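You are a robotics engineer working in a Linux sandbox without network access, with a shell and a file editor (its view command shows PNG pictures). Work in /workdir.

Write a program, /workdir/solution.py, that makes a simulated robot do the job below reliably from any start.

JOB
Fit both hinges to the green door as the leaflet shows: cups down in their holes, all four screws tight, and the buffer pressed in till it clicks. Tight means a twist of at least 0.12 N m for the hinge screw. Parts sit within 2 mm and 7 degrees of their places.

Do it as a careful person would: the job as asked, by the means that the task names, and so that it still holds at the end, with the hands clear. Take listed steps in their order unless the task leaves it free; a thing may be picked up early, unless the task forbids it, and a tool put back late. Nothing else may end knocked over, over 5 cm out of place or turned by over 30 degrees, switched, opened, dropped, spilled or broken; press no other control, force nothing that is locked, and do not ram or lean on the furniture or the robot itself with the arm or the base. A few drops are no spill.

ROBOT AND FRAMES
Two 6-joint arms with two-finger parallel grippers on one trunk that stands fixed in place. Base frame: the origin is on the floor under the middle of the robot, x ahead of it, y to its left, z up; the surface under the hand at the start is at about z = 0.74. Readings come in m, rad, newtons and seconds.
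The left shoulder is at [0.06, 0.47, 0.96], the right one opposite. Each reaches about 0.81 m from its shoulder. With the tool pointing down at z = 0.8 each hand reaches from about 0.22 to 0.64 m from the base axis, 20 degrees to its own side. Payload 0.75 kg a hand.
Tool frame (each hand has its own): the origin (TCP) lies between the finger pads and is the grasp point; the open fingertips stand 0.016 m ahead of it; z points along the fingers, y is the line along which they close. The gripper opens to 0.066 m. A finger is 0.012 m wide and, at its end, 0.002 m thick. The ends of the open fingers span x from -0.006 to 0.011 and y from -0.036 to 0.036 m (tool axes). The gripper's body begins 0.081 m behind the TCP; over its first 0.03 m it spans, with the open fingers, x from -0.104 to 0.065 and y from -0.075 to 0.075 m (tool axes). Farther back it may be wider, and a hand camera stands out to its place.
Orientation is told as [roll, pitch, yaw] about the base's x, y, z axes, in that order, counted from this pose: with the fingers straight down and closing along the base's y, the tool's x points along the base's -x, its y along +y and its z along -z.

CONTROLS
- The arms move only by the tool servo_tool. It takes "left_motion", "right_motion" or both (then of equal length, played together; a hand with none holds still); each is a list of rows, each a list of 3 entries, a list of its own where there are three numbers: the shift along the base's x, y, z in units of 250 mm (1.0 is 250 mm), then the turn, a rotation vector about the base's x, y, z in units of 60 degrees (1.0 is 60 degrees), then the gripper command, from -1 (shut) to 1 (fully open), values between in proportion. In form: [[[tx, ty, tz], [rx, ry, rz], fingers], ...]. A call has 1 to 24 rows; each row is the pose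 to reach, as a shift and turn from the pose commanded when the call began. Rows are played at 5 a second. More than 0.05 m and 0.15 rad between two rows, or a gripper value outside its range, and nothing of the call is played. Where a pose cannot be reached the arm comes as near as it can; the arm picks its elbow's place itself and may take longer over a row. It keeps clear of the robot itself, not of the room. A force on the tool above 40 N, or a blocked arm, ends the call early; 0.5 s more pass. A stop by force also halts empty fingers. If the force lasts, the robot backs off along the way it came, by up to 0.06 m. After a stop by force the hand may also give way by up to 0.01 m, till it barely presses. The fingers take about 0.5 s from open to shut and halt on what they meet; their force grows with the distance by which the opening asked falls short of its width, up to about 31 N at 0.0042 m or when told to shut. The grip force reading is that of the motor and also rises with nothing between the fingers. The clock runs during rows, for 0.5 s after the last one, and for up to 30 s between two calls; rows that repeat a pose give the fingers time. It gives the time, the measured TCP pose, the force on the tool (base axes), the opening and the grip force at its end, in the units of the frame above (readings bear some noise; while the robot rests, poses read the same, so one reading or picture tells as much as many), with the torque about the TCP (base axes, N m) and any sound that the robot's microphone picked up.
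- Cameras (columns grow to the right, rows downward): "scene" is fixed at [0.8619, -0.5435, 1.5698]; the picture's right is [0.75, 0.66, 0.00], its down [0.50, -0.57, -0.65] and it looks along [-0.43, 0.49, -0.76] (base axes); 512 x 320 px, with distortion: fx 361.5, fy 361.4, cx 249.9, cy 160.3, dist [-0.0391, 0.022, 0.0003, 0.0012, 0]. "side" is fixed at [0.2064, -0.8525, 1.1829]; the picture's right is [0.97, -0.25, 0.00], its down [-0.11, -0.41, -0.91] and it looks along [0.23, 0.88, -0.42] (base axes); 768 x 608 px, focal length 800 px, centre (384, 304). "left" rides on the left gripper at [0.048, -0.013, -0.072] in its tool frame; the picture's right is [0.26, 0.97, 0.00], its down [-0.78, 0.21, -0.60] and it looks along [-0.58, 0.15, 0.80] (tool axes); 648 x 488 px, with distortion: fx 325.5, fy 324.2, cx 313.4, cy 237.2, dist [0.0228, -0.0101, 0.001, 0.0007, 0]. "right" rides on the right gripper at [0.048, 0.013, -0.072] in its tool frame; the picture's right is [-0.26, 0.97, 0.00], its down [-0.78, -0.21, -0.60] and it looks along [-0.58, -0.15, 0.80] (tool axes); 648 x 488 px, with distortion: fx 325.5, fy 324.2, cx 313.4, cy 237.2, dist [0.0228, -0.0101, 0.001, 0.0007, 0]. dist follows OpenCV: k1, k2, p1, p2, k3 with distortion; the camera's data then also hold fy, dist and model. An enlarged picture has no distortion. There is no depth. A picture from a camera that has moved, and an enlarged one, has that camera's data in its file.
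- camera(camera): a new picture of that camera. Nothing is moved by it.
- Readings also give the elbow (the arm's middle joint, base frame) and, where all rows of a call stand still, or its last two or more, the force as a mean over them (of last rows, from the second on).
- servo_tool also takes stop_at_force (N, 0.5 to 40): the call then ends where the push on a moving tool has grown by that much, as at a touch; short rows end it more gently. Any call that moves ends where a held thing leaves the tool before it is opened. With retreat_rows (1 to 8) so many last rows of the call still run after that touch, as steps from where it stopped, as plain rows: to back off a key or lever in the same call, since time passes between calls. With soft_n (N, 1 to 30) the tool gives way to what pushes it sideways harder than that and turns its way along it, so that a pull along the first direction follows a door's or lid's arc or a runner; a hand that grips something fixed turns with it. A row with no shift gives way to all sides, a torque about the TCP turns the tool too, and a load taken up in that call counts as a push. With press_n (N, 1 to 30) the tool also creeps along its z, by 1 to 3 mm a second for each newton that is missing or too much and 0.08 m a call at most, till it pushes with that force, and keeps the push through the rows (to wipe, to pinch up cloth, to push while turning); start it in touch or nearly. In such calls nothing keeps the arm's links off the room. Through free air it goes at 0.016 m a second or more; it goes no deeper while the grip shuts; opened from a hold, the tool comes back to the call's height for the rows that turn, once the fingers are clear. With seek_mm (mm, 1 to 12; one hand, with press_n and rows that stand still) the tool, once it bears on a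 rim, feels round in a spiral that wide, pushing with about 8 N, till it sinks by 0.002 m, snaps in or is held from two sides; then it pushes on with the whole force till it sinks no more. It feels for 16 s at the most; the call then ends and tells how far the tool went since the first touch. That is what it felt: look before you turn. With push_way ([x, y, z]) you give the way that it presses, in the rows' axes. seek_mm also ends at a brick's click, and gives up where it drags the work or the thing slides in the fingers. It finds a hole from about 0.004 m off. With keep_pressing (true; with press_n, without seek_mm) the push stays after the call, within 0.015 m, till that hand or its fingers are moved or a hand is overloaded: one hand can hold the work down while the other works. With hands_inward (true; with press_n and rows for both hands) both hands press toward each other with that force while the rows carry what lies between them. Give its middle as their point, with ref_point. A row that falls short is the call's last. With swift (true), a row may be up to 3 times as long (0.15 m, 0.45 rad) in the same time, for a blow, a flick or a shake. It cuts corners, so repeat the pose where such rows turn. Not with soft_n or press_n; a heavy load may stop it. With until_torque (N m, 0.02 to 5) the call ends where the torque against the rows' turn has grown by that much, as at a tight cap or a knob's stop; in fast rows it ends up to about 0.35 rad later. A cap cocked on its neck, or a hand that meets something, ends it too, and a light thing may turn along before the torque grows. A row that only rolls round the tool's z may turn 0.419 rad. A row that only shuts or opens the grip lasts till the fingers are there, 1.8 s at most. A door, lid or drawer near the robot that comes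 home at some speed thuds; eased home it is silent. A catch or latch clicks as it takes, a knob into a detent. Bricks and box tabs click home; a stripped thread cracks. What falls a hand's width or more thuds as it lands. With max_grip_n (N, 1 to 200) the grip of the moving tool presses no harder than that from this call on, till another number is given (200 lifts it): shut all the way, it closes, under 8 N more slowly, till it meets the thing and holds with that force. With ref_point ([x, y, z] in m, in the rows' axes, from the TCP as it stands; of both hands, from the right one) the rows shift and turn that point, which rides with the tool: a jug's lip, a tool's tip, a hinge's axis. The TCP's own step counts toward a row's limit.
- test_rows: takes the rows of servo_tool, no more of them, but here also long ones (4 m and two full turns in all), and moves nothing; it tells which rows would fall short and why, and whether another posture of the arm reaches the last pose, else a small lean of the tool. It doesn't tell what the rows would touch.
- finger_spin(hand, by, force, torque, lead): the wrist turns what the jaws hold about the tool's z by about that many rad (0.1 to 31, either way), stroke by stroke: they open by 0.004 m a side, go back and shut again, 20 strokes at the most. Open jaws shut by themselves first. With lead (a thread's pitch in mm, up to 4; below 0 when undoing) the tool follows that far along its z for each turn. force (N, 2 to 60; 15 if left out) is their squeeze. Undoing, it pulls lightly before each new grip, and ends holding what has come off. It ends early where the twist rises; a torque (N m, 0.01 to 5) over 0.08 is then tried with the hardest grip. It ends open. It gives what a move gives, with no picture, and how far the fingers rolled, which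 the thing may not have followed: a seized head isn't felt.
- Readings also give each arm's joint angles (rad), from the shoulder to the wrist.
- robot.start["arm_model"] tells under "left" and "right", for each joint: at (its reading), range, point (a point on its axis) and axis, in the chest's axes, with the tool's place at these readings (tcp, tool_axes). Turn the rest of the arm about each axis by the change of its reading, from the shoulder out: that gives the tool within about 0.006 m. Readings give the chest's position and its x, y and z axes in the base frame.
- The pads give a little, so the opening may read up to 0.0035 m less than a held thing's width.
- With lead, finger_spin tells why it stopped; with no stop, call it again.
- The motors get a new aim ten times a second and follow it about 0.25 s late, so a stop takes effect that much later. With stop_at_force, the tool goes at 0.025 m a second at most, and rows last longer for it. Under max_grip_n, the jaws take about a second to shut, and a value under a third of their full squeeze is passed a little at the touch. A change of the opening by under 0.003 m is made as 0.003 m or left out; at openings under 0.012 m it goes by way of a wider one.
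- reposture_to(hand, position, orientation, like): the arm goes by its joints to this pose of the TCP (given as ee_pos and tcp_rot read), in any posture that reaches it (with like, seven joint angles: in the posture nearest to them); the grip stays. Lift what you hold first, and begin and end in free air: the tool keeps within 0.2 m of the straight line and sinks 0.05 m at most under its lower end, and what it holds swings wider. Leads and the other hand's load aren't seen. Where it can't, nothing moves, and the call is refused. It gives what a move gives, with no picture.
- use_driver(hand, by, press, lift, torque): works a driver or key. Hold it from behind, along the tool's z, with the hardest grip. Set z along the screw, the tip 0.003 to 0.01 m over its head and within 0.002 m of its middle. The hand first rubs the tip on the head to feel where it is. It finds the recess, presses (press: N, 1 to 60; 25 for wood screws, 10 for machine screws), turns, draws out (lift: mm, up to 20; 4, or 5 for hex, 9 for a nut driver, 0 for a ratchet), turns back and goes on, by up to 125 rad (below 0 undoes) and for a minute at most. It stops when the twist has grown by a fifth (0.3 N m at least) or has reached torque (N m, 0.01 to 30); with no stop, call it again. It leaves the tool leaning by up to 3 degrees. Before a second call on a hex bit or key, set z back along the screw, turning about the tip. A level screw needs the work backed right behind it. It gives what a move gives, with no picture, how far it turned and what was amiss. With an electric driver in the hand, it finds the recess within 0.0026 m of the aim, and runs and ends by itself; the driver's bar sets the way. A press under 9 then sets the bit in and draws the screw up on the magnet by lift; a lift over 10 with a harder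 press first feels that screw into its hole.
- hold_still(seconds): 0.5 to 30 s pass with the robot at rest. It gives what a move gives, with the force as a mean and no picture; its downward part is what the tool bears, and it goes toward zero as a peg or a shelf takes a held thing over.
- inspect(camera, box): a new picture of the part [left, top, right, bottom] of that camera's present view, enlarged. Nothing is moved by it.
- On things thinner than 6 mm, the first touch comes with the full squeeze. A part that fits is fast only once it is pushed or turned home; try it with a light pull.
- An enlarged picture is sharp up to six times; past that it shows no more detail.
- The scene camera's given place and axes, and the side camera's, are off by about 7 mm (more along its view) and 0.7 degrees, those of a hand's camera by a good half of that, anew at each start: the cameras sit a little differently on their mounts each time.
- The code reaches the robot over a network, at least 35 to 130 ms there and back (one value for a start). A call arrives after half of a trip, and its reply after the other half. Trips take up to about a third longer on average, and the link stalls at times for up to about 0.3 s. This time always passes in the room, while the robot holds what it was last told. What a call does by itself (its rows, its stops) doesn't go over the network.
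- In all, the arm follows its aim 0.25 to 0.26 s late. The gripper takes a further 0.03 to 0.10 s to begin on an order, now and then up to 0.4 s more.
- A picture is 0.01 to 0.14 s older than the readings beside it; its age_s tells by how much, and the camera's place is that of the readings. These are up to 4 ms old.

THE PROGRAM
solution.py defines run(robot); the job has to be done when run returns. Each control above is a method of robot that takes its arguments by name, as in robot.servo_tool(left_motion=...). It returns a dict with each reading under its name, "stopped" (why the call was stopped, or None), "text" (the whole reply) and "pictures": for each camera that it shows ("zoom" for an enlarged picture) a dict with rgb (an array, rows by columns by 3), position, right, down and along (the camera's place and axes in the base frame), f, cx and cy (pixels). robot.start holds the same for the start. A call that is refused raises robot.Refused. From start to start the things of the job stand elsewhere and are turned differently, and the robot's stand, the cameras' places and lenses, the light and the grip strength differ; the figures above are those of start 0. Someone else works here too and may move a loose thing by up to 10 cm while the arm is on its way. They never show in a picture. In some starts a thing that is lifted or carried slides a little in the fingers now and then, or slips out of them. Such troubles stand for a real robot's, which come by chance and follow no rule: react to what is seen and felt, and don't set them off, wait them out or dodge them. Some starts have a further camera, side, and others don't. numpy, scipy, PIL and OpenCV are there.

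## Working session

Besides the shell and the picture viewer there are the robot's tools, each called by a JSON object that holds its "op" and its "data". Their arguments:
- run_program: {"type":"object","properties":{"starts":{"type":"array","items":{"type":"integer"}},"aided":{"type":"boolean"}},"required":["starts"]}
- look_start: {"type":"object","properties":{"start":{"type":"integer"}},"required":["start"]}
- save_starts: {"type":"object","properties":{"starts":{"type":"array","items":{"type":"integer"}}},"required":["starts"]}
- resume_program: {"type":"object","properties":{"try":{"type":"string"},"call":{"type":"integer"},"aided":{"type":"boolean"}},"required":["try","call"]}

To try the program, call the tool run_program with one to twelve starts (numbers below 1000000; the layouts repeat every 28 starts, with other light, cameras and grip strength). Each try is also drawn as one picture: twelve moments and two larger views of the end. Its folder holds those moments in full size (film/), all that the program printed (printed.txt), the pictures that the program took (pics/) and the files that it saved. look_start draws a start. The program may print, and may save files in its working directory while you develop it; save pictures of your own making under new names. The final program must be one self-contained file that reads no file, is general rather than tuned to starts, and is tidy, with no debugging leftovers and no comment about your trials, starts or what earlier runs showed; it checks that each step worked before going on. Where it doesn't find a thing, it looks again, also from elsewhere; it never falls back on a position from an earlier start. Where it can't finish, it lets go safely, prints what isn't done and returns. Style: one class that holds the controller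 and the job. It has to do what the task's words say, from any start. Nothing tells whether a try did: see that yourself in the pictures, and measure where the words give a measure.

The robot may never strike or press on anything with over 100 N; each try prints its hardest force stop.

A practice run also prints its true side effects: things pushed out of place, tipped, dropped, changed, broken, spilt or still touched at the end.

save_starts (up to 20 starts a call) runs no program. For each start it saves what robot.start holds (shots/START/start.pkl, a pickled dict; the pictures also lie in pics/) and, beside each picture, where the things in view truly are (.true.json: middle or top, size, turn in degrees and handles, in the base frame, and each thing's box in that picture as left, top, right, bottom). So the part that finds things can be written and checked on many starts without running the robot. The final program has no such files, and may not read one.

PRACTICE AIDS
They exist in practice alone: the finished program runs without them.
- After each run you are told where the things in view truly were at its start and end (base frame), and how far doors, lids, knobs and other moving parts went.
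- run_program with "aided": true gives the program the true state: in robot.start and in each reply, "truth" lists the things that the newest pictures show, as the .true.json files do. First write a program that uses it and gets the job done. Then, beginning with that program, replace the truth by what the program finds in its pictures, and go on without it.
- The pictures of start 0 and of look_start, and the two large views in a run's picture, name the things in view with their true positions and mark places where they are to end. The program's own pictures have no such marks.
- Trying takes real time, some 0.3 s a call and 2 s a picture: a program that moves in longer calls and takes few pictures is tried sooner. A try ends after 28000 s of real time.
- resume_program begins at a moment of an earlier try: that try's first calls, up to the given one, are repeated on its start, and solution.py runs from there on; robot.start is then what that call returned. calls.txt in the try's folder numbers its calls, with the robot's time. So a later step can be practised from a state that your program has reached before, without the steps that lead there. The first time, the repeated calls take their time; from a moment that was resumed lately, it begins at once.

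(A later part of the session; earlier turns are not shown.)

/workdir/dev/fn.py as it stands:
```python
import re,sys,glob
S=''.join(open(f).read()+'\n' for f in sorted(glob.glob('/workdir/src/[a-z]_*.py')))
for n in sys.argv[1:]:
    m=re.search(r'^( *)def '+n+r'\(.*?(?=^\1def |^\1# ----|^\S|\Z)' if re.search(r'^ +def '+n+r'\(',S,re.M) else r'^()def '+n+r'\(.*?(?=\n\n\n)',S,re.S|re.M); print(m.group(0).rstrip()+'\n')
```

```bash
cd /workdir; wc -l src/*.py; python dev/fn.py feel_for_cup fit_hinge seated in_the_way set_aside stow_driver aim_bit drive free_bit
```

```text
   271 src/a_geometry.py
   258 src/b_shapes.py
   293 src/c_vision.py
   261 src/d_motion.py
   479 src/e_look.py
   283 src/f_handle.py
   488 src/g_job.py
  2333 total
    def feel_for_cup(self, arm, cup):
        """Dab the held hinge at a hole and press it down once it sinks in; returns whether it did."""
        first, aligned, top = arm.grip.hold, None, 0

        def goal(aside):
            return shift(aside) @ self.door.pose @ cup @ inv(arm.grip.hold), carry(arm.grip.hold, -CUP_DEPTH * UP)

        self.line(arm, goal(HINGE.lift * UP)[0])
        for aside in search(0.0025, 0.005):
            self.check_hold(arm)
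            if angle_between(first, arm.grip.hold) > 20 * DEG or not arm.grip.fine:
                break
            if aligned is None or angle_between(aligned, arm.grip.hold) > 4 * DEG:
                self.line(arm, goal((CUP_DEPTH + 0.01) * UP)[0])
                self.settle(arm, *goal((CUP_DEPTH + 0.005) * UP))
                aligned = arm.grip.hold
            tool, point = goal(aside + CUP_DEPTH * UP)
            if self.dab(arm, tool, point, deep=0.007)[2] < top - 0.0008:      # the cup's chamfer may have caught
                self.press_on(arm, 0.008)
            miss = offset(tool, self.tool(arm), point)[:3]
            top = max(top, miss[2])
            if miss[2] < -0.005:
                self.push(arm, *goal((aside + miss) * LEVEL), 8)
                return True
        return False

    def fit_hinge(self, cup):
        """Put a hinge's cup down into its hole, the arm toward the door's edge."""
        hinge = self.part_in(cup) or self.next_part(HINGE, cup)
        arm, pose = self.bring(hinge, lambda: [self.door.pose @ cup], HINGE.lift)
        self.sight_door(arm, pose[:3, 3], CUP_RADIUS)
        if not self.feel_for_cup(arm, cup):
            self.rise(arm, HINGE.lift)
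            self.set_aside(arm)
            raise RuntimeError("the cup does not find its hole")
        self.let_go(arm)
        if not self.seated(hinge, cup) or abs(heading(hinge.seat)) > 1.6 * DEG:
            hinge.seat = None
            raise RuntimeError("the hinge does not sit right")

    def seated(self, hinge, cup, chance=0):
        """Look at a hinge from above; returns whether its cup is down in the hole, and notes how far it is turned."""
        place = carry(self.door.pose, cup[:3, 3])
        arm = self.look_from_above(place + 0.01 * UP, (20, 10, 30, 40, 50), chance=chance, but=hinge)
        picture = self.picture(arm, place + 0.015 * UP, 0.13)
        fit = track(picture, HINGE, self.door.pose @ cup, [0.03, 0.03, 0.06, 0.003, 0.003, 0.003], (5, 4, 3, 2, 1, 0.6),
                    others=[(DOOR, self.door.pose @ shift(0, 0, -0.002))])
        hinge.seat = None
        self.door.lost = not self.fit_door(picture, place, 1.0, [(HINGE, fit.pose), (RIM, fit.pose)])
        error = untwist(inv(self.door.pose @ cup) @ fit.pose)
        hinge.score, hinge.error = fit.score, error
        hinge.lost = fit.score < HINGE.least or norm(error[:2]) > 0.04 or norm(error[3:5]) > 0.006 or abs(error[5]) > 0.003
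        if hinge.lost or self.door.lost:
            return False
        self.move_door(shift(*(fit.pose - self.door.pose @ cup)[:2, 3], 0) @ self.door.pose)
        hinge.seat = cup @ rz(error[2])
        hinge.pose = self.door.pose @ hinge.seat
        return True

    def in_the_way(self, way):
        """The things on the table that the door would meet if it were shifted so."""
        pose, half = DOOR.boxes[0]
        return [thing for thing in self.things if not self.on_door(carry(thing.pose, thing.kind.middle)) and any(
            box_distance(carry(thing.pose, thing.kind.points[::5]), shift(way * part) @ self.door.pose @ pose, half).min() < 0.008
            for part in (0.5, 1))]

    def set_aside(self, arm):
        """Lay the held thing down on the door wherever that is easy."""
        self.set_down(arm, *self.free_places(arm.held))

    def stow_driver(self):
        """Put the driver back into its block."""
        arm, pose = self.bring(self.driver, lambda: rolled(self.block.pose, both_ways(0, 6, 12, 18)), DRAW)
        mouth, seat = carry(self.block.pose, MOUTH), inv(self.block.pose) @ pose
        picture = self.picture(arm, mouth, 0.12)
        fit = track(picture, BLOCK_ALONE, self.block.pose, [1e-4, 1e-4, 0.03, 0.004, 0.004, 0.0006], (8, 5, 3, 1.5, 0.8),
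                    shift(mouth), [(DRIVER, picture.tool @ arm.grip.hold)])
        self.block.score = fit.score
        if fit.count > 15:
            self.block.pose = fit.pose
        goal, point = self.block.pose @ seat @ inv(arm.grip.hold), arm.grip.hold[:3, 3]
        self.settle(arm, shift(MOUTH + 0.007 * UP) @ goal, point, tries=2)
        for aside in search(0.003, 0.006):
            miss = self.dab(arm, shift(aside + MOUTH) @ goal, point, deep=0.008)
            if miss[2] < -0.005:
                break
        else:
            self.rise(arm, 0.02)
            raise RuntimeError("the bit does not find the hole in the block")
        with suppress(RuntimeError):                      # where the shaft binds, it slides down once it is let go
            self.line(arm, shift(aside + 0.004 * UP) @ goal, 0.008)
            self.push(arm, shift(aside) @ goal, point, 4)
        if arm.held:
            self.let_go(arm)
        self.driver.pose = shift(self.block.pose[:3, 3]) @ rz(heading(pose))
        self.look_at(arm, self.driver)
        if not self.stowed():
            raise RuntimeError("the driver does not stand in its block")

    def aim_bit(self, arm, screw):
        """See the driver's bit and the screw's head in one picture."""
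        picture = self.picture(arm, carry(screw.pose, RECESS), 0.06)
        driver = picture.tool @ arm.grip.hold
        fit = track(picture, BIT, driver, [0.006, 0.008, 0.005, 0.0005, 0.0003, 0.0005], (2, 1.3, 0.8, 0.5),
                    picture.tool @ shift(arm.grip.point))
        self.driver.score = fit.score
        if fit.score > 0.4:
            arm.grip.hold = inv(picture.tool) @ fit.pose
        fit = max((track(picture, SCREW, pose, [0.04, 0.04, 0.001, 0.003, 0.003, 0.0003], (2.5, 1.5, 1, 0.6),
                         shift(carry(pose, RECESS)), [(DRIVER, picture.tool @ arm.grip.hold)])
                   for pose in [screw.pose] + sweep(picture, SCREW, [screw.pose], 0.012)), key=lambda fit: fit.score)
        screw.score = fit.score
        if fit.score < 0.4:
            return False
        self.move_door(shift(*(fit.pose - screw.pose)[:2, 3], 0) @ self.door.pose)
        screw.pose = fit.pose
        return True

    def drive(self, hole):
        """Run a standing screw in with the electric driver until it is tight."""
        screw = self.part_in(hole)
        arm, pose = self.bring(self.driver, lambda: rolled(shift(carry(screw.pose, RECESS) - 0.006 * UP)), DRAW)

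        def goal(height):
            return shift(carry(screw.pose, RECESS) + height * UP) @ rz(heading(pose)) @ inv(arm.grip.hold), arm.grip.hold[:3, 3]

        self.line(arm, goal(0.025)[0])
        for height in (0.018, 0.009):
            self.settle(arm, *goal(height), tries=2)
            if not self.aim_bit(arm, screw) and height > 0.01:     # the driver itself may hide the head
                self.rise(arm, DRAW - height)
                self.sight_door(arm, screw.pose[:3, 3], 0.012)
                if not self.stands(arm, screw):
                    screw.lost = True
                    raise RuntimeError("the screw is not seen under the bit")
                self.line(arm, goal(DRAW)[0])
                self.line(arm, goal(0.02)[0])
        for _ in range(4):
            miss = self.dab(arm, *goal(0), deep=0.003)
            if miss[2] < 0.0013 and norm(miss[:2]) < 0.002:
                break
        screw.pushed = True
        bottom, still = (self.door.pose @ hole)[2, 3] + TIGHT + RECESS[2], 0
        self.heard.discard("click")
        for force in np.minimum(np.arange(14, 70, 4), 30):
            still = (still + 1) * (self.bear_down(arm, *goal(0), force) < 0.0004)
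            if "click" in self.heard or force == 30 and still >= 3:
                break
        left = carry(self.tool(arm), arm.grip.hold[:3, 3])[2] - bottom
        screw.pose = self.door.pose @ hole @ shift(0, 0, TIGHT + max(left, 0))
        screw.fast = "click" in self.heard and left < 0.002
        screw.lost = not screw.fast
        self.bear_down(arm, *goal(0), 0)
        self.free_bit(arm)
        if not screw.fast:
            raise RuntimeError("the screw has not gone down")

    def free_bit(self, arm):
        """Draw the bit out of a screw's head; it is turned a little to and fro, lest the last twist hold it there."""
        here, point = self.tool(arm), arm.grip.hold[:3, 3]
        tip = carry(here, point)
        for tried, angle in enumerate((1.5, 3, 0, 4.5, -1.5, 6, -3)):
            self.push(arm, shift(tip) @ rz(angle * DEG) @ shift(-tip) @ here, point, -20 - 2 * tried)
            if carry(self.tool(arm), point)[2] > tip[2] + 0.007:
                return self.rise(arm, DRAW - 0.01)
        raise RuntimeError("the bit sticks in the screw")
```

```bash
cd /workdir; cat src/b_shapes.py
```

```text
# ------------------------------------------------------------------------------------ shapes

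def lathe(*profile, at=(0, 0), sides=24):
    """Corners of a body turned about z from (radius, height) pairs."""
    return MM * np.array([[at[0] + r * np.cos(a), at[1] + r * np.sin(a), z]
                          for r, z in profile for a in circle(sides)])


def cuboid(xs, ys, zs, rounding=0.0):
    corners = np.array([[x, y, z] for x in xs for y in ys for z in zs], float)
    bulge = np.vstack([np.eye(3), (1 - np.eye(3)) * 0.707]) - 1
    points = corners[:, None] + np.sign(corners - corners.mean(0))[:, None] * rounding * bulge
    return MM * np.unique(points.reshape(-1, 3), axis=0)


def pinches(frames, leans, width, opening, depth, flips=(1, -1), cost=0.0, fine=True, slant=0.0):
    """Grips across each frame's y, the fingers leaning from its -z toward its x.

    With flip 1 the camera rides on the side of the frame's z, with -1 on the other.  Only fine
    grips serve to put a thing in its final place; the camera has to see that place past the thing.
    """
    point = np.array([PAD, 0, depth * MM])
    return [Record(tool=frame @ ry(-lean * DEG) @ DOWN @ rz(np.pi * (flip * (lean or 1) > 0)) @ shift(-point),
                   point=point, span=width * MM, opening=opening * MM, cost=cost + slant * (lean - leans[0]) ** 2,
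                   fine=fine and (flip > 0 or abs(lean) < 50 or norm(frame[:3, 3]) < 0.02))
            for frame in frames for lean in leans for flip in flips]


def any_way(middle, rest, width, opening, depth):
    """Rough grips from all sides on a small thing that lies on its side; slanted ones cost more."""
    return [grip for angle in circle(16) for grip in
            pinches([shift(0, 0, middle * MM) @ inv(rest) @ rz(angle)], (0, 20, 40, 55), width, opening, depth,
                    cost=0.8 + 1.2 * np.sin(2 * angle) ** 2 + 0.5 * np.sin(angle) ** 2, fine=False)]


def by_the_stem(width):
    """Rough grips on a small thing that stands on its head."""
    return pinches([shift(0, 0, 0.004)], (125, 135, 145, 160, 180), width, 24, 13, fine=False)


def touches():
    """Tool poses that rest the lowest edge of the shut fingertips on the origin."""
    result = []
    for lean in both_ways(8, 16, 24, 32, 40) + [0, 48]:
        point = np.array([PAD + 0.005 * np.sign(lean), 0, 0.016])
        result += [Record(tool=rz(azimuth) @ DOWN @ ry(-lean * DEG) @ shift(-point), point=point, cost=abs(lean) / 60)
                   for azimuth in circle(16)]
    return result


def shape(name, look, parts, marks=(), spacing=1.5 * MM, middle=None, flat=False, **more):
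    """A rigid thing made of convex parts, with outlines (marks) drawn on its faces.

    Its edges are kept as points with their direction and the normals of the two faces there.
    """
    rows, planes = [], []

    def add(a, b, first, second, outward, sharp):
        count = max(1, round(norm(b - a) / spacing))
        along = (b - a) / norm(b - a)
        outward = outward - along * (outward @ along)
        rows.extend(np.r_[a + (b - a) * (i + 0.5) / count, along, first, second, outward / norm(outward), sharp]
                    for i in range(count))

    for part in parts:
        hull = ConvexHull(part)
        planes.append(np.unique(hull.equations.round(6), axis=0))
        for i, (corners, neighbours) in enumerate(zip(hull.simplices, hull.neighbors)):
            for k, j in enumerate(neighbours):
                first, second = hull.equations[[i, j], :3]
                a, b = part[np.delete(corners, k)]
                if j > i and first @ second < 0.9999:
                    add(a, b, first, second, a - part.mean(0), look != "brass" and first @ second < 0.5)
    for outline, normal in marks:
        for a, b in zip(outline, np.roll(outline, -1, 0)):
            add(a, b, normal, normal, outline.mean(0) - a, True)
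    rows, corners = np.array(rows), np.vstack(parts)
    far = ((rows[:, :3] - rows[:, :3].mean(0)) ** 2).sum(1)
    hull = [rows[0, :3]]
    for _ in range(40):
        hull.append(rows[norm(rows[:, None, :3] - hull, axis=2).min(1).argmax(), :3])
    return Record(name=name, look=look, flat=flat, spacing=spacing, parts=parts, marks=list(marks), planes=planes, corners=corners, hull=np.array(hull),
                  points=rows[:, :3], along=rows[:, 3:6], first=rows[:, 6:9], second=rows[:, 9:12],
                  outward=rows[:, 12:15], sharp=rows[:, 15] > 0, weights=0.5 + 0.5 * far / far.mean(),
                  middle=np.array(middle) * MM if middle else (corners.min(0) + corners.max(0)) / 2,
                  size=norm(np.ptp(corners, axis=0)),
                  boxes=[(shift((p.min(0) + p.max(0)) / 2), np.ptp(p, axis=0) / 2) for p in parts], **more)


def resting(kind, attitude, x, y, level):
    """Pose of a thing turned as given, its middle over x, y and its lowest point on a level."""
    middle = carry(attitude, kind.middle)
    return shift(x - middle[0], y - middle[1], level - carry(attitude, kind.corners)[:, 2].min()) @ attitude


def attitudes(*angles):
    """Attitudes from a tilt and a roll about the thing's own z, in degrees."""
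    return [ry(lean * DEG) @ rz(roll * DEG) for lean, roll in angles]


def both_ways(*leans):
    return [sense * lean for lean in leans for sense in (1, -1)]


BOARD = 0.018                                             # thickness of the door and the flat blocks
CUPS = [shift(0.107, y, 0) for y in (-0.1148, 0.1148)]    # in the door's frame: x to its hinge edge
EYES = [np.array([-0.0095, y, 0]) for y in (-0.024, 0.024)]   # screw holes in the hinge's frame
CUP_DEPTH, CUP_RADIUS = 0.0115, 0.0177
PILOTS = [cup @ shift(eye) for cup in CUPS for eye in EYES]
BUFFER_HOLE = shift(-0.105, 0, 0)
PUSHES = [Record(at=np.array(at), way=-LEVEL * at / norm(at[:2]), hook=False) for at in (     # for a fingertip, through the door's middle
    *((0.107, y, -0.008) for y in both_ways(0.1148)), *((-0.146, y, -0.011) for y in (-0.06, 0, 0.06)),
    *((x, y, -0.011) for x in (-0.09, 0, 0.09) for y in both_ways(0.2145)))]
PUSHES += [Record(at=np.array([-0.104, 0, -0.004]), way=np.array([-1.0, 0, 0]), hook=True)]     # its edge in the buffer's hole
PATCHES = [cuboid((-36, -5), (-171, -96), (0, 0))] + [     # the door's label and its large holes
    lathe((24, 0)) + cup[:3, 3] for cup in CUPS]
RECESS = np.array([0, 0, 0.015])                          # where the bit's tip bears in a screw
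TIGHT, HOME = -0.0115, -0.0095                            # depth of the tips of a tight screw and the pressed buffer
BUFFER_TOP = np.array([0, 0, 0.02])
MOUTH = np.array([0, 0, 0.064])                           # of the driver's hole, in the tool block's frame

DOOR = shape(
    "door", "green", [cuboid((-130, 130), (-198.5, 198.5), (-18, 0))],
    [(lathe((17.7, 0), sides=48) + cup[:3, 3], UP) for cup in CUPS]
    + [(lathe((2.6, 0), sides=12) + carry(cup, eye), UP) for cup in CUPS for eye in EYES]
    + [(lathe((4, 0), sides=16) + BUFFER_HOLE[:3, 3], UP)], spacing=2.5 * MM, flat=True, wells=[cup[:3, 3] for cup in CUPS])

HINGE = shape(
    "hinge", "any",
    [cuboid((11, 25.7), (-8.5, 8.5), (16.1, 74), 2.2),
     carry(shift(0.006, 0, 0) @ ry(20 * DEG), cuboid((-3.5, 3.5), (-6.8, 6.8), (0, 24))),
     lathe((15.6, -11.5), (17.1, -10), (17.1, 0), sides=32), lathe((20.2, 0), (20.2, 1.5), sides=32),
     cuboid((-18.1, -0.8), (17, 32.8), (0, 1.5)), cuboid((-18.1, -0.8), (-32.8, -17), (0, 1.5)),
     cuboid((-18.1, -13.8), (-17, 17), (0, 1.5))],
    [(lathe((3.5, 1.5), sides=16) + eye, UP) for eye in EYES] + [(lathe((14.3, 1.5), sides=32), UP)]
    + [(carry(shift(0.011, 0, z) @ ry(90 * DEG), lathe((3.4, 0), sides=16)), np.array([-1.0, 0, 0])) for z in (0.0378, 0.058)],
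    rests=attitudes((0, 0), (90, 0), (90, 47), (90, -47), (114, 180)), places={0: 1.5, 1: 0},
    leanings=attitudes(*((13, roll) for roll in range(0, 360, 60)), (60, 0), (75, 0), (70, 47), (70, -47), (100, 180), (130, 180),
                       *((107, roll) for roll in range(-90, 91, 30))),
    spins=both_ways(0, 12), round=False, mass=0.08, lift=0.035, back=0.05, wobble=0.07, reach=1.3, least=0.38,
    grips=pinches([shift(0.0184, 0, 0.058)], range(-85, 86, 10), 17, 44, 7)
    + pinches([shift(0.0184, 0, 0.058)], [*range(-145, -34, 10), *range(35, 106, 10)], 17, 44, 12, cost=0.3)
    + pinches([shift(0.0184, 0, 0.062) @ rz(90 * DEG)], range(-85, 86, 10), 17, 44, 7, cost=0.4)
    + pinches([shift(0.0184, 0, 0.058) @ rz(roll * DEG) for roll in (43, -43)], range(35, 116, 10), 19, 44, 11, fine=False)
    + pinches([shift(0, 0, -0.005) @ rx(90 * DEG) @ ry(90 * DEG)], range(80, 281, 20), 13, 32, 23, cost=1.2, fine=False)
    + pinches([shift(0, 0, -0.007) @ rz(roll * DEG) for roll in (0, 43, -43)], both_ways(115, 135, 155), 34, 52, 10, cost=1.5, fine=False)
    + pinches([shift(0.0184, 0, 0.036) @ rz(roll * DEG) for roll in (0, 43, -43)], (55, 75, 90), 19, 36, 11, cost=0.7, fine=False))

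SCREW = shape(
    "screw", "brass", [lathe((5.5, 13), (5.5, 15.8), (4.3, 17)), lathe((2.2, 0), (2.9, 0.9), (2.9, 13))],
    spacing=0.7 * MM, rests=[ry(76.7 * DEG), ry(np.pi)], places={0: 0}, spins=range(0, 360, 15), round=True, mass=0,
    leanings=[np.eye(4)], mouth=(-0.0028, 0.0007), sink=0.0013, wobble=0.2, reach=0.6, least=0.45, lift=0.025, back=0.035,
    grips=pinches([shift(0, 0, 0.0145)], range(32, 53, 5), 10, 24, 13, (-1,), slant=0.011)
    + pinches([shift(0, 0, 0.0145) @ rx(skew * DEG) for skew in both_ways(14)], range(32, 53, 5), 10, 24, 13, (-1,), 0.8, slant=0.011)
    + any_way(9, ry(76.7 * DEG), 12.5, 27, 13.5) + by_the_stem(4.5))

BUFFER = shape(
    "buffer", "white", [lathe((8, 9.5), (8, 16.5), (5.8, 20)), lathe((3, 0), (4, 2), (4, 9.5))],
    spacing=0.9 * MM, rests=[ry(90 * DEG), ry(np.pi)], places={0: 0}, spins=range(0, 360, 15), round=True, mass=0,
    leanings=[np.eye(4)], mouth=(-0.012, -0.0018), sink=0.004, wobble=0.2, reach=0.6, least=0.45, lift=0.025, back=0.035,
    grips=pinches([shift(0, 0, 0.014)], range(35, 71, 5), 14, 28, 12, (-1,), slant=0.002)
    + any_way(11, ry(90 * DEG), 15, 30, 12) + by_the_stem(6.5))

DRIVER = shape(
    "driver", "any",
    [cuboid((-21, 21), (-21, 21), (112.3, 220.4), 5.5), lathe((7.5, 86), (15, 100), (15, 112.3)),
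     cuboid((-31.3, 21), (-3.7, 3.7), (98, 106)), lathe((0.8, 0), (3.1, 6), (3.1, 86), sides=12)],
    [(MM * np.array([[-13.5, y, 125.4], [13.5, y, 125.4], [13.5, y, 190.5], [-13.5, y, 190.5]]),
      np.array([0, y / 21, 0])) for y in (-21, 21)],
    spacing=2 * MM, middle=(0, 0, 150), rests=[ry(90 * DEG), rx(90 * DEG), rx(-90 * DEG)], places={0: 0}, spins=both_ways(0, 5, 12, 24), round=False, mass=0.37,
    leanings=[], wobble=0.09, reach=2, least=0.42, lift=0.03, back=0.05,
    grips=[grip for spin, cost in ((0, 0), (90, 0.5)) for flip in (1, -1)
           for lean, more in ((55, 1), (65, 0), (75, 0.2), (85, 0.6), (95, 0.6), (110, 0.6), (125, 0.6))
           for grip in pinches([shift(0, 0, 0.15) @ rz(spin * DEG)], both_ways(lean), 42, 66, 6, (flip,), cost + more)])

HANDLE = lathe(*((17, z) for z in range(114, 220, 20)), sides=8)          # points within the driver's handle
BIT = shape("bit", "any", DRIVER.parts, spacing=0.8 * MM, flat=True)      # for close views of the driver's front
FLANGE = shape("flange", "any", HINGE.parts, HINGE.marks, 0.8 * MM, flat=True)
HOLE = shape("hole", "any", [lathe((4, -0.05), (4, 0), sides=32)], spacing=0.4 * MM)
EDGE = shape("edge", "green", DOOR.parts, spacing=MM, flat=True)
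RIM = Record(planes=[ConvexHull(carry(shift(-0.005, 0, 0), lathe((36, -2), (36, 4)))).equations])
BLOCK_ALONE = shape("block", "any", [cuboid((-35, 35), (-137, 53), (-6, 64))], [(lathe((5, 64)), UP)], spacing=2 * MM)
TOOL_BLOCK = shape("tool block", "tan", BLOCK_ALONE.parts + [lathe((16, 64), (16, 190), at=(0, -84), sides=8)], spacing=1)
HINGE_BLOCK = shape("hinge block", "tan", [cuboid((-100, 100), (-55, 55), (0, 18))], spacing=4 * MM, flat=True, wells=[(-0.05, 0, 0), (0.05, 0, 0)])
SCREW_BLOCK = shape("screw block", "tan", [cuboid((-70, 70), (-45, 45), (0, 18))], spacing=4 * MM, flat=True, wells=[])
LEAFLET = shape("leaflet", "white", [carry(ry(-61 * DEG), cuboid((0, 305), (-204, 204), (-4, 0))),
                                     cuboid((0, 170), (-204, 204), (0, 3))], spacing=6 * MM)
LEAFLET.boxes[0] = ry(-61 * DEG) @ shift(0.152, 0, -0.03), np.array([0.155, 0.205, 0.032])
TRIES, STEPS = 12, 150                                    # failures allowed in each step of the job; steps in all
DRAW = 0.09                                               # lift that frees the driver from its block and the hinges
OVERHANG = 0.105                                          # the farthest that the door is drawn toward the table's edge
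REGRIP = 2.5                                              # cost of laying a thing down and taking it again
SURVEY = ((0.5, 0.0, -45, 15, 0), (0.62, 0.15, -30, 20, 1.5), (0.68, 0.38, -10, 20, -1.5), (0.45, 0.5, 20, 5, 0),
          (0.42, 0.22, -45, 5, 2.3))                      # for the left arm: x, y, azimuth, tilt, wrist roll
CLOSER = ((0.08, 0.1, 50, 0), (0.05, 0, 45, 2.4), (-0.06, 0.08, 30, -2.4))     # on the door: x, y, tilt, wrist roll
SPOTS = [(x, y) for x in (-0.09, -0.04, 0.02) for y in (-0.16, -0.11, -0.06, 0, 0.05, 0.11, 0.16)
         if norm([x + 0.105, y]) > 0.04 and (x < -0.05 or y > -0.08)]     # on the door, clear of holes and label


def search(*radii):
    """Sideways offsets at which to feel for a hole: its middle a few times, then rings round it."""
    return [0 * UP] * 4 + [carry(rz(angle), [far, 0, 0]) for i, far in enumerate(radii) for angle in circle(6 + 4 * i)]


def overreach(door):
    """By how much a cup, or the wrist of a hand that puts a hinge into it, lies beyond the nearer arm's easy reach."""
    return max(norm(abs(carry(door @ cup, point)[:2]) - SHOULDER[:2]) - reach
               for cup in CUPS for point, reach in ((0 * UP, 0.685), ([-0.18, 0, 0], 0.551)))


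def unseen(height):
    """Stands in for all that has not been seen yet, up to a height over the table."""
    return new(shape("unseen", "any", [cuboid((350, 1300), (-900, 900), (0, height / MM))], spacing=1), shift(0, 0, TABLE))


def new(kind, pose):
    """A thing; seat is its place in the door's frame once it is fitted."""
    return Record(kind=kind, pose=pose, seat=None, pushed=False, fast=False, lost=False, stranded=False, misses=0, tried=[], score=0)


def shaded(kind):
    """A kind as it is to be seen from the side, where the buffer is no brighter than its background."""
    return Record(**{**vars(kind), "look": "any"}) if kind is BUFFER else kind


def canonical(kind, pose):
    """A round thing's pose, rolled so that its x points down as far as it can."""
    return pose @ rz(np.arctan2(-pose[2, 1], -pose[2, 0])) if kind.round else pose


def at_rest(kind, pose):
    """The pose turned exactly to the usual way of resting that it is close to, or None."""
    pose = canonical(kind, pose)
    middle = carry(pose, kind.middle)
    for rest in kind.rests:
        tilt = np.cross(pose[:3, :3] @ rest[2, :3], UP)
        if norm(tilt) < kind.wobble and pose[2, :3] @ rest[2, :3] > 0:
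            return shift(middle) @ turn(tilt) @ shift(-middle) @ pose
    return None


def rolled(pose, degrees=range(0, 360, 15)):
    return np.array([pose @ rz(angle * DEG) for angle in degrees])


def stances(thing):
    """Poses in which a thing may be gripped: one that stands turns into the closing fingers."""
    pose = canonical(thing.kind, thing.pose)
    spins = np.array(thing.kind.spins if abs(pose[2, 2]) > 0.95 else [0])
    return rolled(pose, spins), (not thing.kind.round) * abs(spins) / 15


def runs(kind, tools, lift):
    """For each tool pose at a thing: that pose, the pose drawn back, and the pose lifted."""
    return np.stack([shift(0, 0, 0.004) @ tools, shift(0, 0, 0.004) @ tools @ shift(0, 0, -kind.back),
                     shift(0, 0, lift) @ tools], -3)
```

```bash
cd /workdir; cat src/d_motion.py
```

```text
# ----------------------------------------------------------------------------------- the job

class Fitter:
    """Drives the two arms and does the job.  A step that fails raises RuntimeError."""

    def __init__(self, robot):
        self.robot, self.readings = robot, dict(robot.start)
        self.rng = np.random.default_rng(0)
        self.table = self.door = self.driver = self.block = self.unseen = None
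        self.things, self.drawn = [], np.zeros(3)
        self.surveyed, self.heard, self.failures = False, set(), Counter()
        self.arms = [Record(name=name, side=side, bias=np.zeros(6), mount=np.eye(4), trim=np.zeros(6), sense=0,
                            opening=OPEN, held=None, grip=None, stroke=None, parked=False, jolted=False, views=[], tint=None,
                            lens=robot.start["pictures"][name]) for name, side in SIDES.items()]
        for arm in self.arms:
            arm.command = forward(arm.side, self.motor_aim(arm, self.joints(arm)))

    # ---- readings

    def call(self, control, **arguments):
        try:
            reply = getattr(self.robot, control)(**arguments)
        except self.robot.Refused as refusal:
            raise RuntimeError(f"{control} was refused: {refusal}") from refusal
        self.readings.update(reply)
        self.heard |= {sound for sound in ("click", "snap") if sound in reply["text"].partition("heard:")[2]}
        return reply

    def read_pose(self, arm):
        pose = shift(self.readings[arm.name + "_ee_pos"])
        pose[:3, :3] = Rotation.from_euler("xyz", self.readings[arm.name + "_tcp_rot"]).as_matrix()
        return pose @ DOWN

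    def joints(self, arm):
        """True joint angles; the pose reading refines the coarser angle readings."""
        joints = np.delete(self.readings[arm.name + "_joint angles"], 2)
        weights = np.repeat([1e4, 2e3], 3)
        jac = jacobian(arm.side, joints) * weights[:, None]
        error = offset(forward(arm.side, joints), self.read_pose(arm)) * weights
        return joints + np.linalg.solve(jac.T @ jac + np.eye(6) / 0.002 ** 2, jac.T @ error) + arm.bias

    def tool(self, arm):
        return forward(arm.side, self.joints(arm))

    def width(self, arm):
        return self.readings[arm.name + "_width"]

    # ---- moving

    def weight(self, arm, joints):
        return gravity(arm.side, joints, arm.held.kind.mass if arm.held else 0)

    def friction(self, arm, joints):
        """By how much each joint stays behind its aim."""
        return MM * (np.array([5, 2, 2.5, 3, 3, 4]) + [0, 1.6, 1.6, 0, 0, 0] * abs(self.weight(arm, joints)))

    def motor_aim(self, arm, joints):
        """What to ask of the soft joints so that they come to rest at these true angles."""
        return joints - arm.bias - GIVE * self.weight(arm, joints) + arm.trim

    def last_aim(self, arm):
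        return nearest(arm.side, arm.command, self.joints(arm) - arm.bias)

    def play(self, arm, aims):
        """Send motor aims, one a row, with rows put in where a step would be too long; returns whether all ran."""
        last, poses = self.last_aim(arm), []
        for aim in aims:
            step = offset(forward(arm.side, last), forward(arm.side, aim))
            count = int(max(norm(step[:3]) / 0.04, norm(step[3:]) / 0.12)) + 1
            poses.extend(forward(arm.side, np.linspace(last, aim, count + 1)[1:]))
            last = aim
        return all(self.servo(arm, poses[first:first + 24]) for first in range(0, len(poses), 24))

    def servo(self, arm, poses):
        """Command some poses and watch over the load; returns whether the arm could take them all."""
        steps = [offset(arm.command, pose) for pose in poses]
        rows = [[(s[:3] / 0.25).tolist(), (s[3:] / (60 * DEG)).tolist(), 2 * arm.opening / OPEN - 1] for s in steps]
        reply = self.call("servo_tool", **{arm.name + "_motion": rows})
        stopped, short = reply["stopped"], "out of reach" in reply["text"]
        arm.command, arm.jolted = poses[-1], arm.jolted or short or bool(stopped)
        if stopped:
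            arm.command = self.read_pose(arm)
        elif short:
            arm.command = forward(arm.side, self.motor_aim(arm, self.joints(arm)))
        if arm.held and (self.width(arm) < 0.4 * arm.grip.width or "left the tool" in (stopped or "")):
            thing, arm.held = arm.held, None
            pose = self.tool(arm) @ arm.grip.hold
            thing.pose, thing.lost = shift(0, 0, -self.gap(thing.kind, pose)) @ pose, True
            raise RuntimeError(f"the {thing.kind.name} left the fingers")
        if stopped:
            raise RuntimeError(f"the {arm.name} arm was stopped: {stopped}")
        return not short

    def fingers(self, arm, opening, rows=4):
        if opening != arm.opening:
            arm.opening = opening
            self.servo(arm, [arm.command] * rows)

    def follow(self, arm, path):
        arm.parked = False
        return self.play(arm, [self.motor_aim(arm, joints) for joints in [*path, path[-1]]])

    def line(self, arm, goal, step=0.015):
        """Move the tool in a straight line."""
        path, start = [self.joints(arm)], self.tool(arm)
        way = offset(start, goal)
        count = int(max(norm(way[:3]) / step, norm(way[3:]) / 0.06)) + 1
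        for part in np.arange(1, count + 1) / count:
            pose = shift(start[:3, 3] + way[:3] * part) @ turn(way[3:] * part) @ shift(-start[:3, 3]) @ start
            path.append(nearest(arm.side, pose, path[-1]))
        if abs(np.diff(path, axis=0)).max() > 0.5 or path[-1][2] < ELBOW_SET + 0.1 or not self.follow(arm, path[1:]):
            raise RuntimeError(f"a straight move is out of the {arm.name} arm's reach")

    def obstacles(self, *but):
        things = [thing for thing in [self.door, self.unseen, *self.things] if thing
                  and not any(thing is other for other in (*but, *(arm.held for arm in self.arms)))]
        return [(thing.pose @ pose, half) for thing in things for pose, half in thing.kind.boxes]

    def balls(self, arm):
        if not arm.held:
            return hand_balls(arm.opening)
        load = carry(arm.grip.hold, arm.held.kind.hull)
        return np.vstack([hand_balls(arm.grip.width), np.c_[load, np.zeros(len(load))]])

    def travel(self, arm, goal, opening=OPEN):
        """Go to a posture by a free path, with the other arm out of the way; empty fingers end so far open."""
        for other in self.arms:
            if other is not arm and goal is not PARKED:
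                self.park(other)
        if not arm.held and opening < arm.opening:
            self.fingers(arm, opening)
        balls, boxes, arm.trim, arm.sense = self.balls(arm), self.obstacles(), np.zeros(6), 0

        def room(joints):
            return clearance(arm.side, joints, balls, boxes)

        for _ in range(4):
            corners = route(self.joints(arm), goal, room, self.rng)
            if corners is None:
                raise RuntimeError(f"the {arm.name} arm finds no free way")
            self.follow(arm, paced(arm.side, corners, balls, room))
            arrived = abs(self.joints(arm) - goal).max() < 0.15
            if arm.jolted:
                self.take_aim(arm, goal if arrived else self.joints(arm))
            if arrived:
                return self.fingers(arm, arm.opening if arm.held else opening)
        raise RuntimeError(f"the {arm.name} arm does not reach its posture")

    def take_aim(self, arm, joints):
        """Command the posture that the arm has outright, so that its commanded pose is known again."""
        aim = self.motor_aim(arm, joints)
        pose = forward(arm.side, aim)
        with suppress(RuntimeError):
            reply = self.call("reposture_to", hand=arm.name, position=pose[:3, 3].tolist(), like=np.insert(aim, 2, 0).tolist(),
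                              orientation=Rotation.from_matrix((pose @ DOWN)[:3, :3]).as_euler("xyz").tolist())
            arm.jolted = bool(reply["stopped"])
            arm.command = self.read_pose(arm) if arm.jolted else pose

    def park(self, arm):
        if not arm.parked:
            self.travel(arm, PARKED)
            arm.parked = True

    def dab(self, arm, goal, point, way=-UP, deep=0.0, gain=0.6):
        """Draw straight back a little and come at a pose afresh, then aim deeper if told to.

        Every joint arrives from the same side each time, so that its friction repeats, and
        the arm's trim learns from the miss.  Returns by how much the tool's point missed.
        """
        joints = nearest(arm.side, goal, self.joints(arm))
        weights = np.repeat([1, 0.05], 3)
        jac = jacobian(arm.side, joints, point) * weights[:, None]
        cure = np.linalg.solve(jac.T @ jac + 0.012 ** 2 * np.eye(6), jac.T) * weights
        ahead = cure[:, :3] @ way
        arm.sense = np.where(ahead + 0.2 * arm.sense > -0.15, 1, -1)
        lag = arm.sense * self.friction(arm, joints)
        aim = self.motor_aim(arm, joints) + lag
        clear = self.last_aim(arm) - 0.008 * ahead - 2 * lag * (abs(ahead) > 0.15)
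        back = aim - 0.005 * ahead - 2 * lag - 0.003 * arm.sense
        depths = np.r_[-0.004, -0.002, np.linspace(0, deep, 1 + int(np.ceil(deep / 0.003)))]
        self.play(arm, [clear, clear, back, back] + [aim + ahead * depth for depth in depths])
        arm.stroke = aim + ahead * deep, ahead
        error = offset(self.tool(arm), goal, point)
        miss = -error[:3]
        if deep:
            error[:3] -= way * (error[:3] @ way)
        arm.trim = arm.trim + gain * cure @ error
        return miss

    def press_on(self, arm, depth):
        """Go on from the end of the last dab, every joint in the sense that it had."""
        aim, ahead = arm.stroke
        self.play(arm, [aim + ahead * depth * part for part in (0.5, 1, 1)])

    def settle(self, arm, goal, point, way=-UP, tries=3):
        """Learn the arm's trim for a pose in free air; returns whether the arm gets there."""
        for gain in (1, 0.7, 0.5, 0.4)[:tries]:
            miss = norm(self.dab(arm, goal, point, way, gain=gain))
            if miss < 0.8 * MM:
                break
        return miss < 5 * MM

    def arrive(self, arm, goal, point, way, deep):
        """Dab at a pose until the point lands close to it; returns False if something is in the way."""
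        blocked = 0
        for tried in range(6):
            miss = self.dab(arm, goal, point, way, deep)
            blocked = (blocked + 1) * (miss @ way < -4.5 * MM)
            if blocked > 1 or not blocked and norm(miss - (deep > 0) * way * (miss @ way)) < (1.2 + tried / 4) * MM:
                break
        return not blocked

    def push(self, arm, goal, point, force, rows=3):
        """Hold a pose while the joints' give presses the point down with about this force."""
        joints = nearest(arm.side, goal, self.joints(arm))
        aim = self.motor_aim(arm, joints) - GIVE * jacobian(arm.side, joints, point)[2] * force
        last = self.last_aim(arm)
        self.play(arm, [*np.linspace(last, aim, int(abs(aim - last).max() / 0.015) + 2)[1:]] + [aim] * rows)

    def bear_down(self, arm, goal, point, force, rows=3):
        """Push straight down in line with a pose, from the height that the point has; returns how far it sank."""
        before = carry(self.tool(arm), point)[2]
        self.push(arm, shift(0, 0, before - carry(goal, point)[2]) @ goal, point, force, rows)
        return before - carry(self.tool(arm), point)[2]

    def shove(self, arm, goal):
        """Move the tool to a pose that is a few mm away, without drawing back first."""
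        joints = self.joints(arm)
        step = nearest(arm.side, goal, joints) - joints
        aim = self.motor_aim(arm, joints + step)
        self.play(arm, [aim] + [aim + np.clip(step / 0.002, -1, 1) * self.friction(arm, joints)] * 3)

    def plough(self, arm, goal, point, way, force):
        """Move the tool's point along a way, pressing down and aiming ever farther ahead while it is held back."""
        along, lead = way / norm(way), 0 * UP
        self.push(arm, goal, point, force, rows=1)
        for _ in range(int(norm(way) / 0.008) + 12):
            rest = way - offset(goal, self.tool(arm), point)[:3]
            if rest @ along < 0.002:
                break
            lead = lead + along * min(rest @ along, 0.008) + np.clip((rest - along * (rest @ along)) / 2, -0.003, 0.003)
            lead[2] = max(lead[2], -0.008)
            self.push(arm, shift(lead) @ goal, point, force, rows=1)
        self.push(arm, shift(-0.004 * along) @ self.tool(arm), point, 0)

    def rise(self, arm, height):
        self.line(arm, shift(0, 0, height) @ self.tool(arm))

    def postures(self, arm, tools, balls, boxes, room=(0.003, 0.014)):
        """Best posture and its cost for each run of tool poses (last axis but two) in a stack."""
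        joints, cost = inverse(arm.side, tools)
        cost = cost.mean(-1) / 2 + cost[..., 0] / 2
        cost[abs(joints - joints[..., :1, :]).max((-1, -2)) > 0.7] = np.inf
        usable = np.isfinite(cost)
        if usable.any():
            space = np.hstack([clearance(arm.side, part, balls, boxes).min(-1)
                               for part in np.array_split(joints[usable], usable.sum() // 500 + 1)])
            cost[usable] += shortfall(space, room[1], room[0])
        cost += 0.06 * abs(joints[..., 0, :] - self.joints(arm)).sum(-1) + 0.08 * abs(joints[..., 0, 3])
        return np.where((cost[0] <= cost[1])[..., None, None], *joints), cost.min(0)
```

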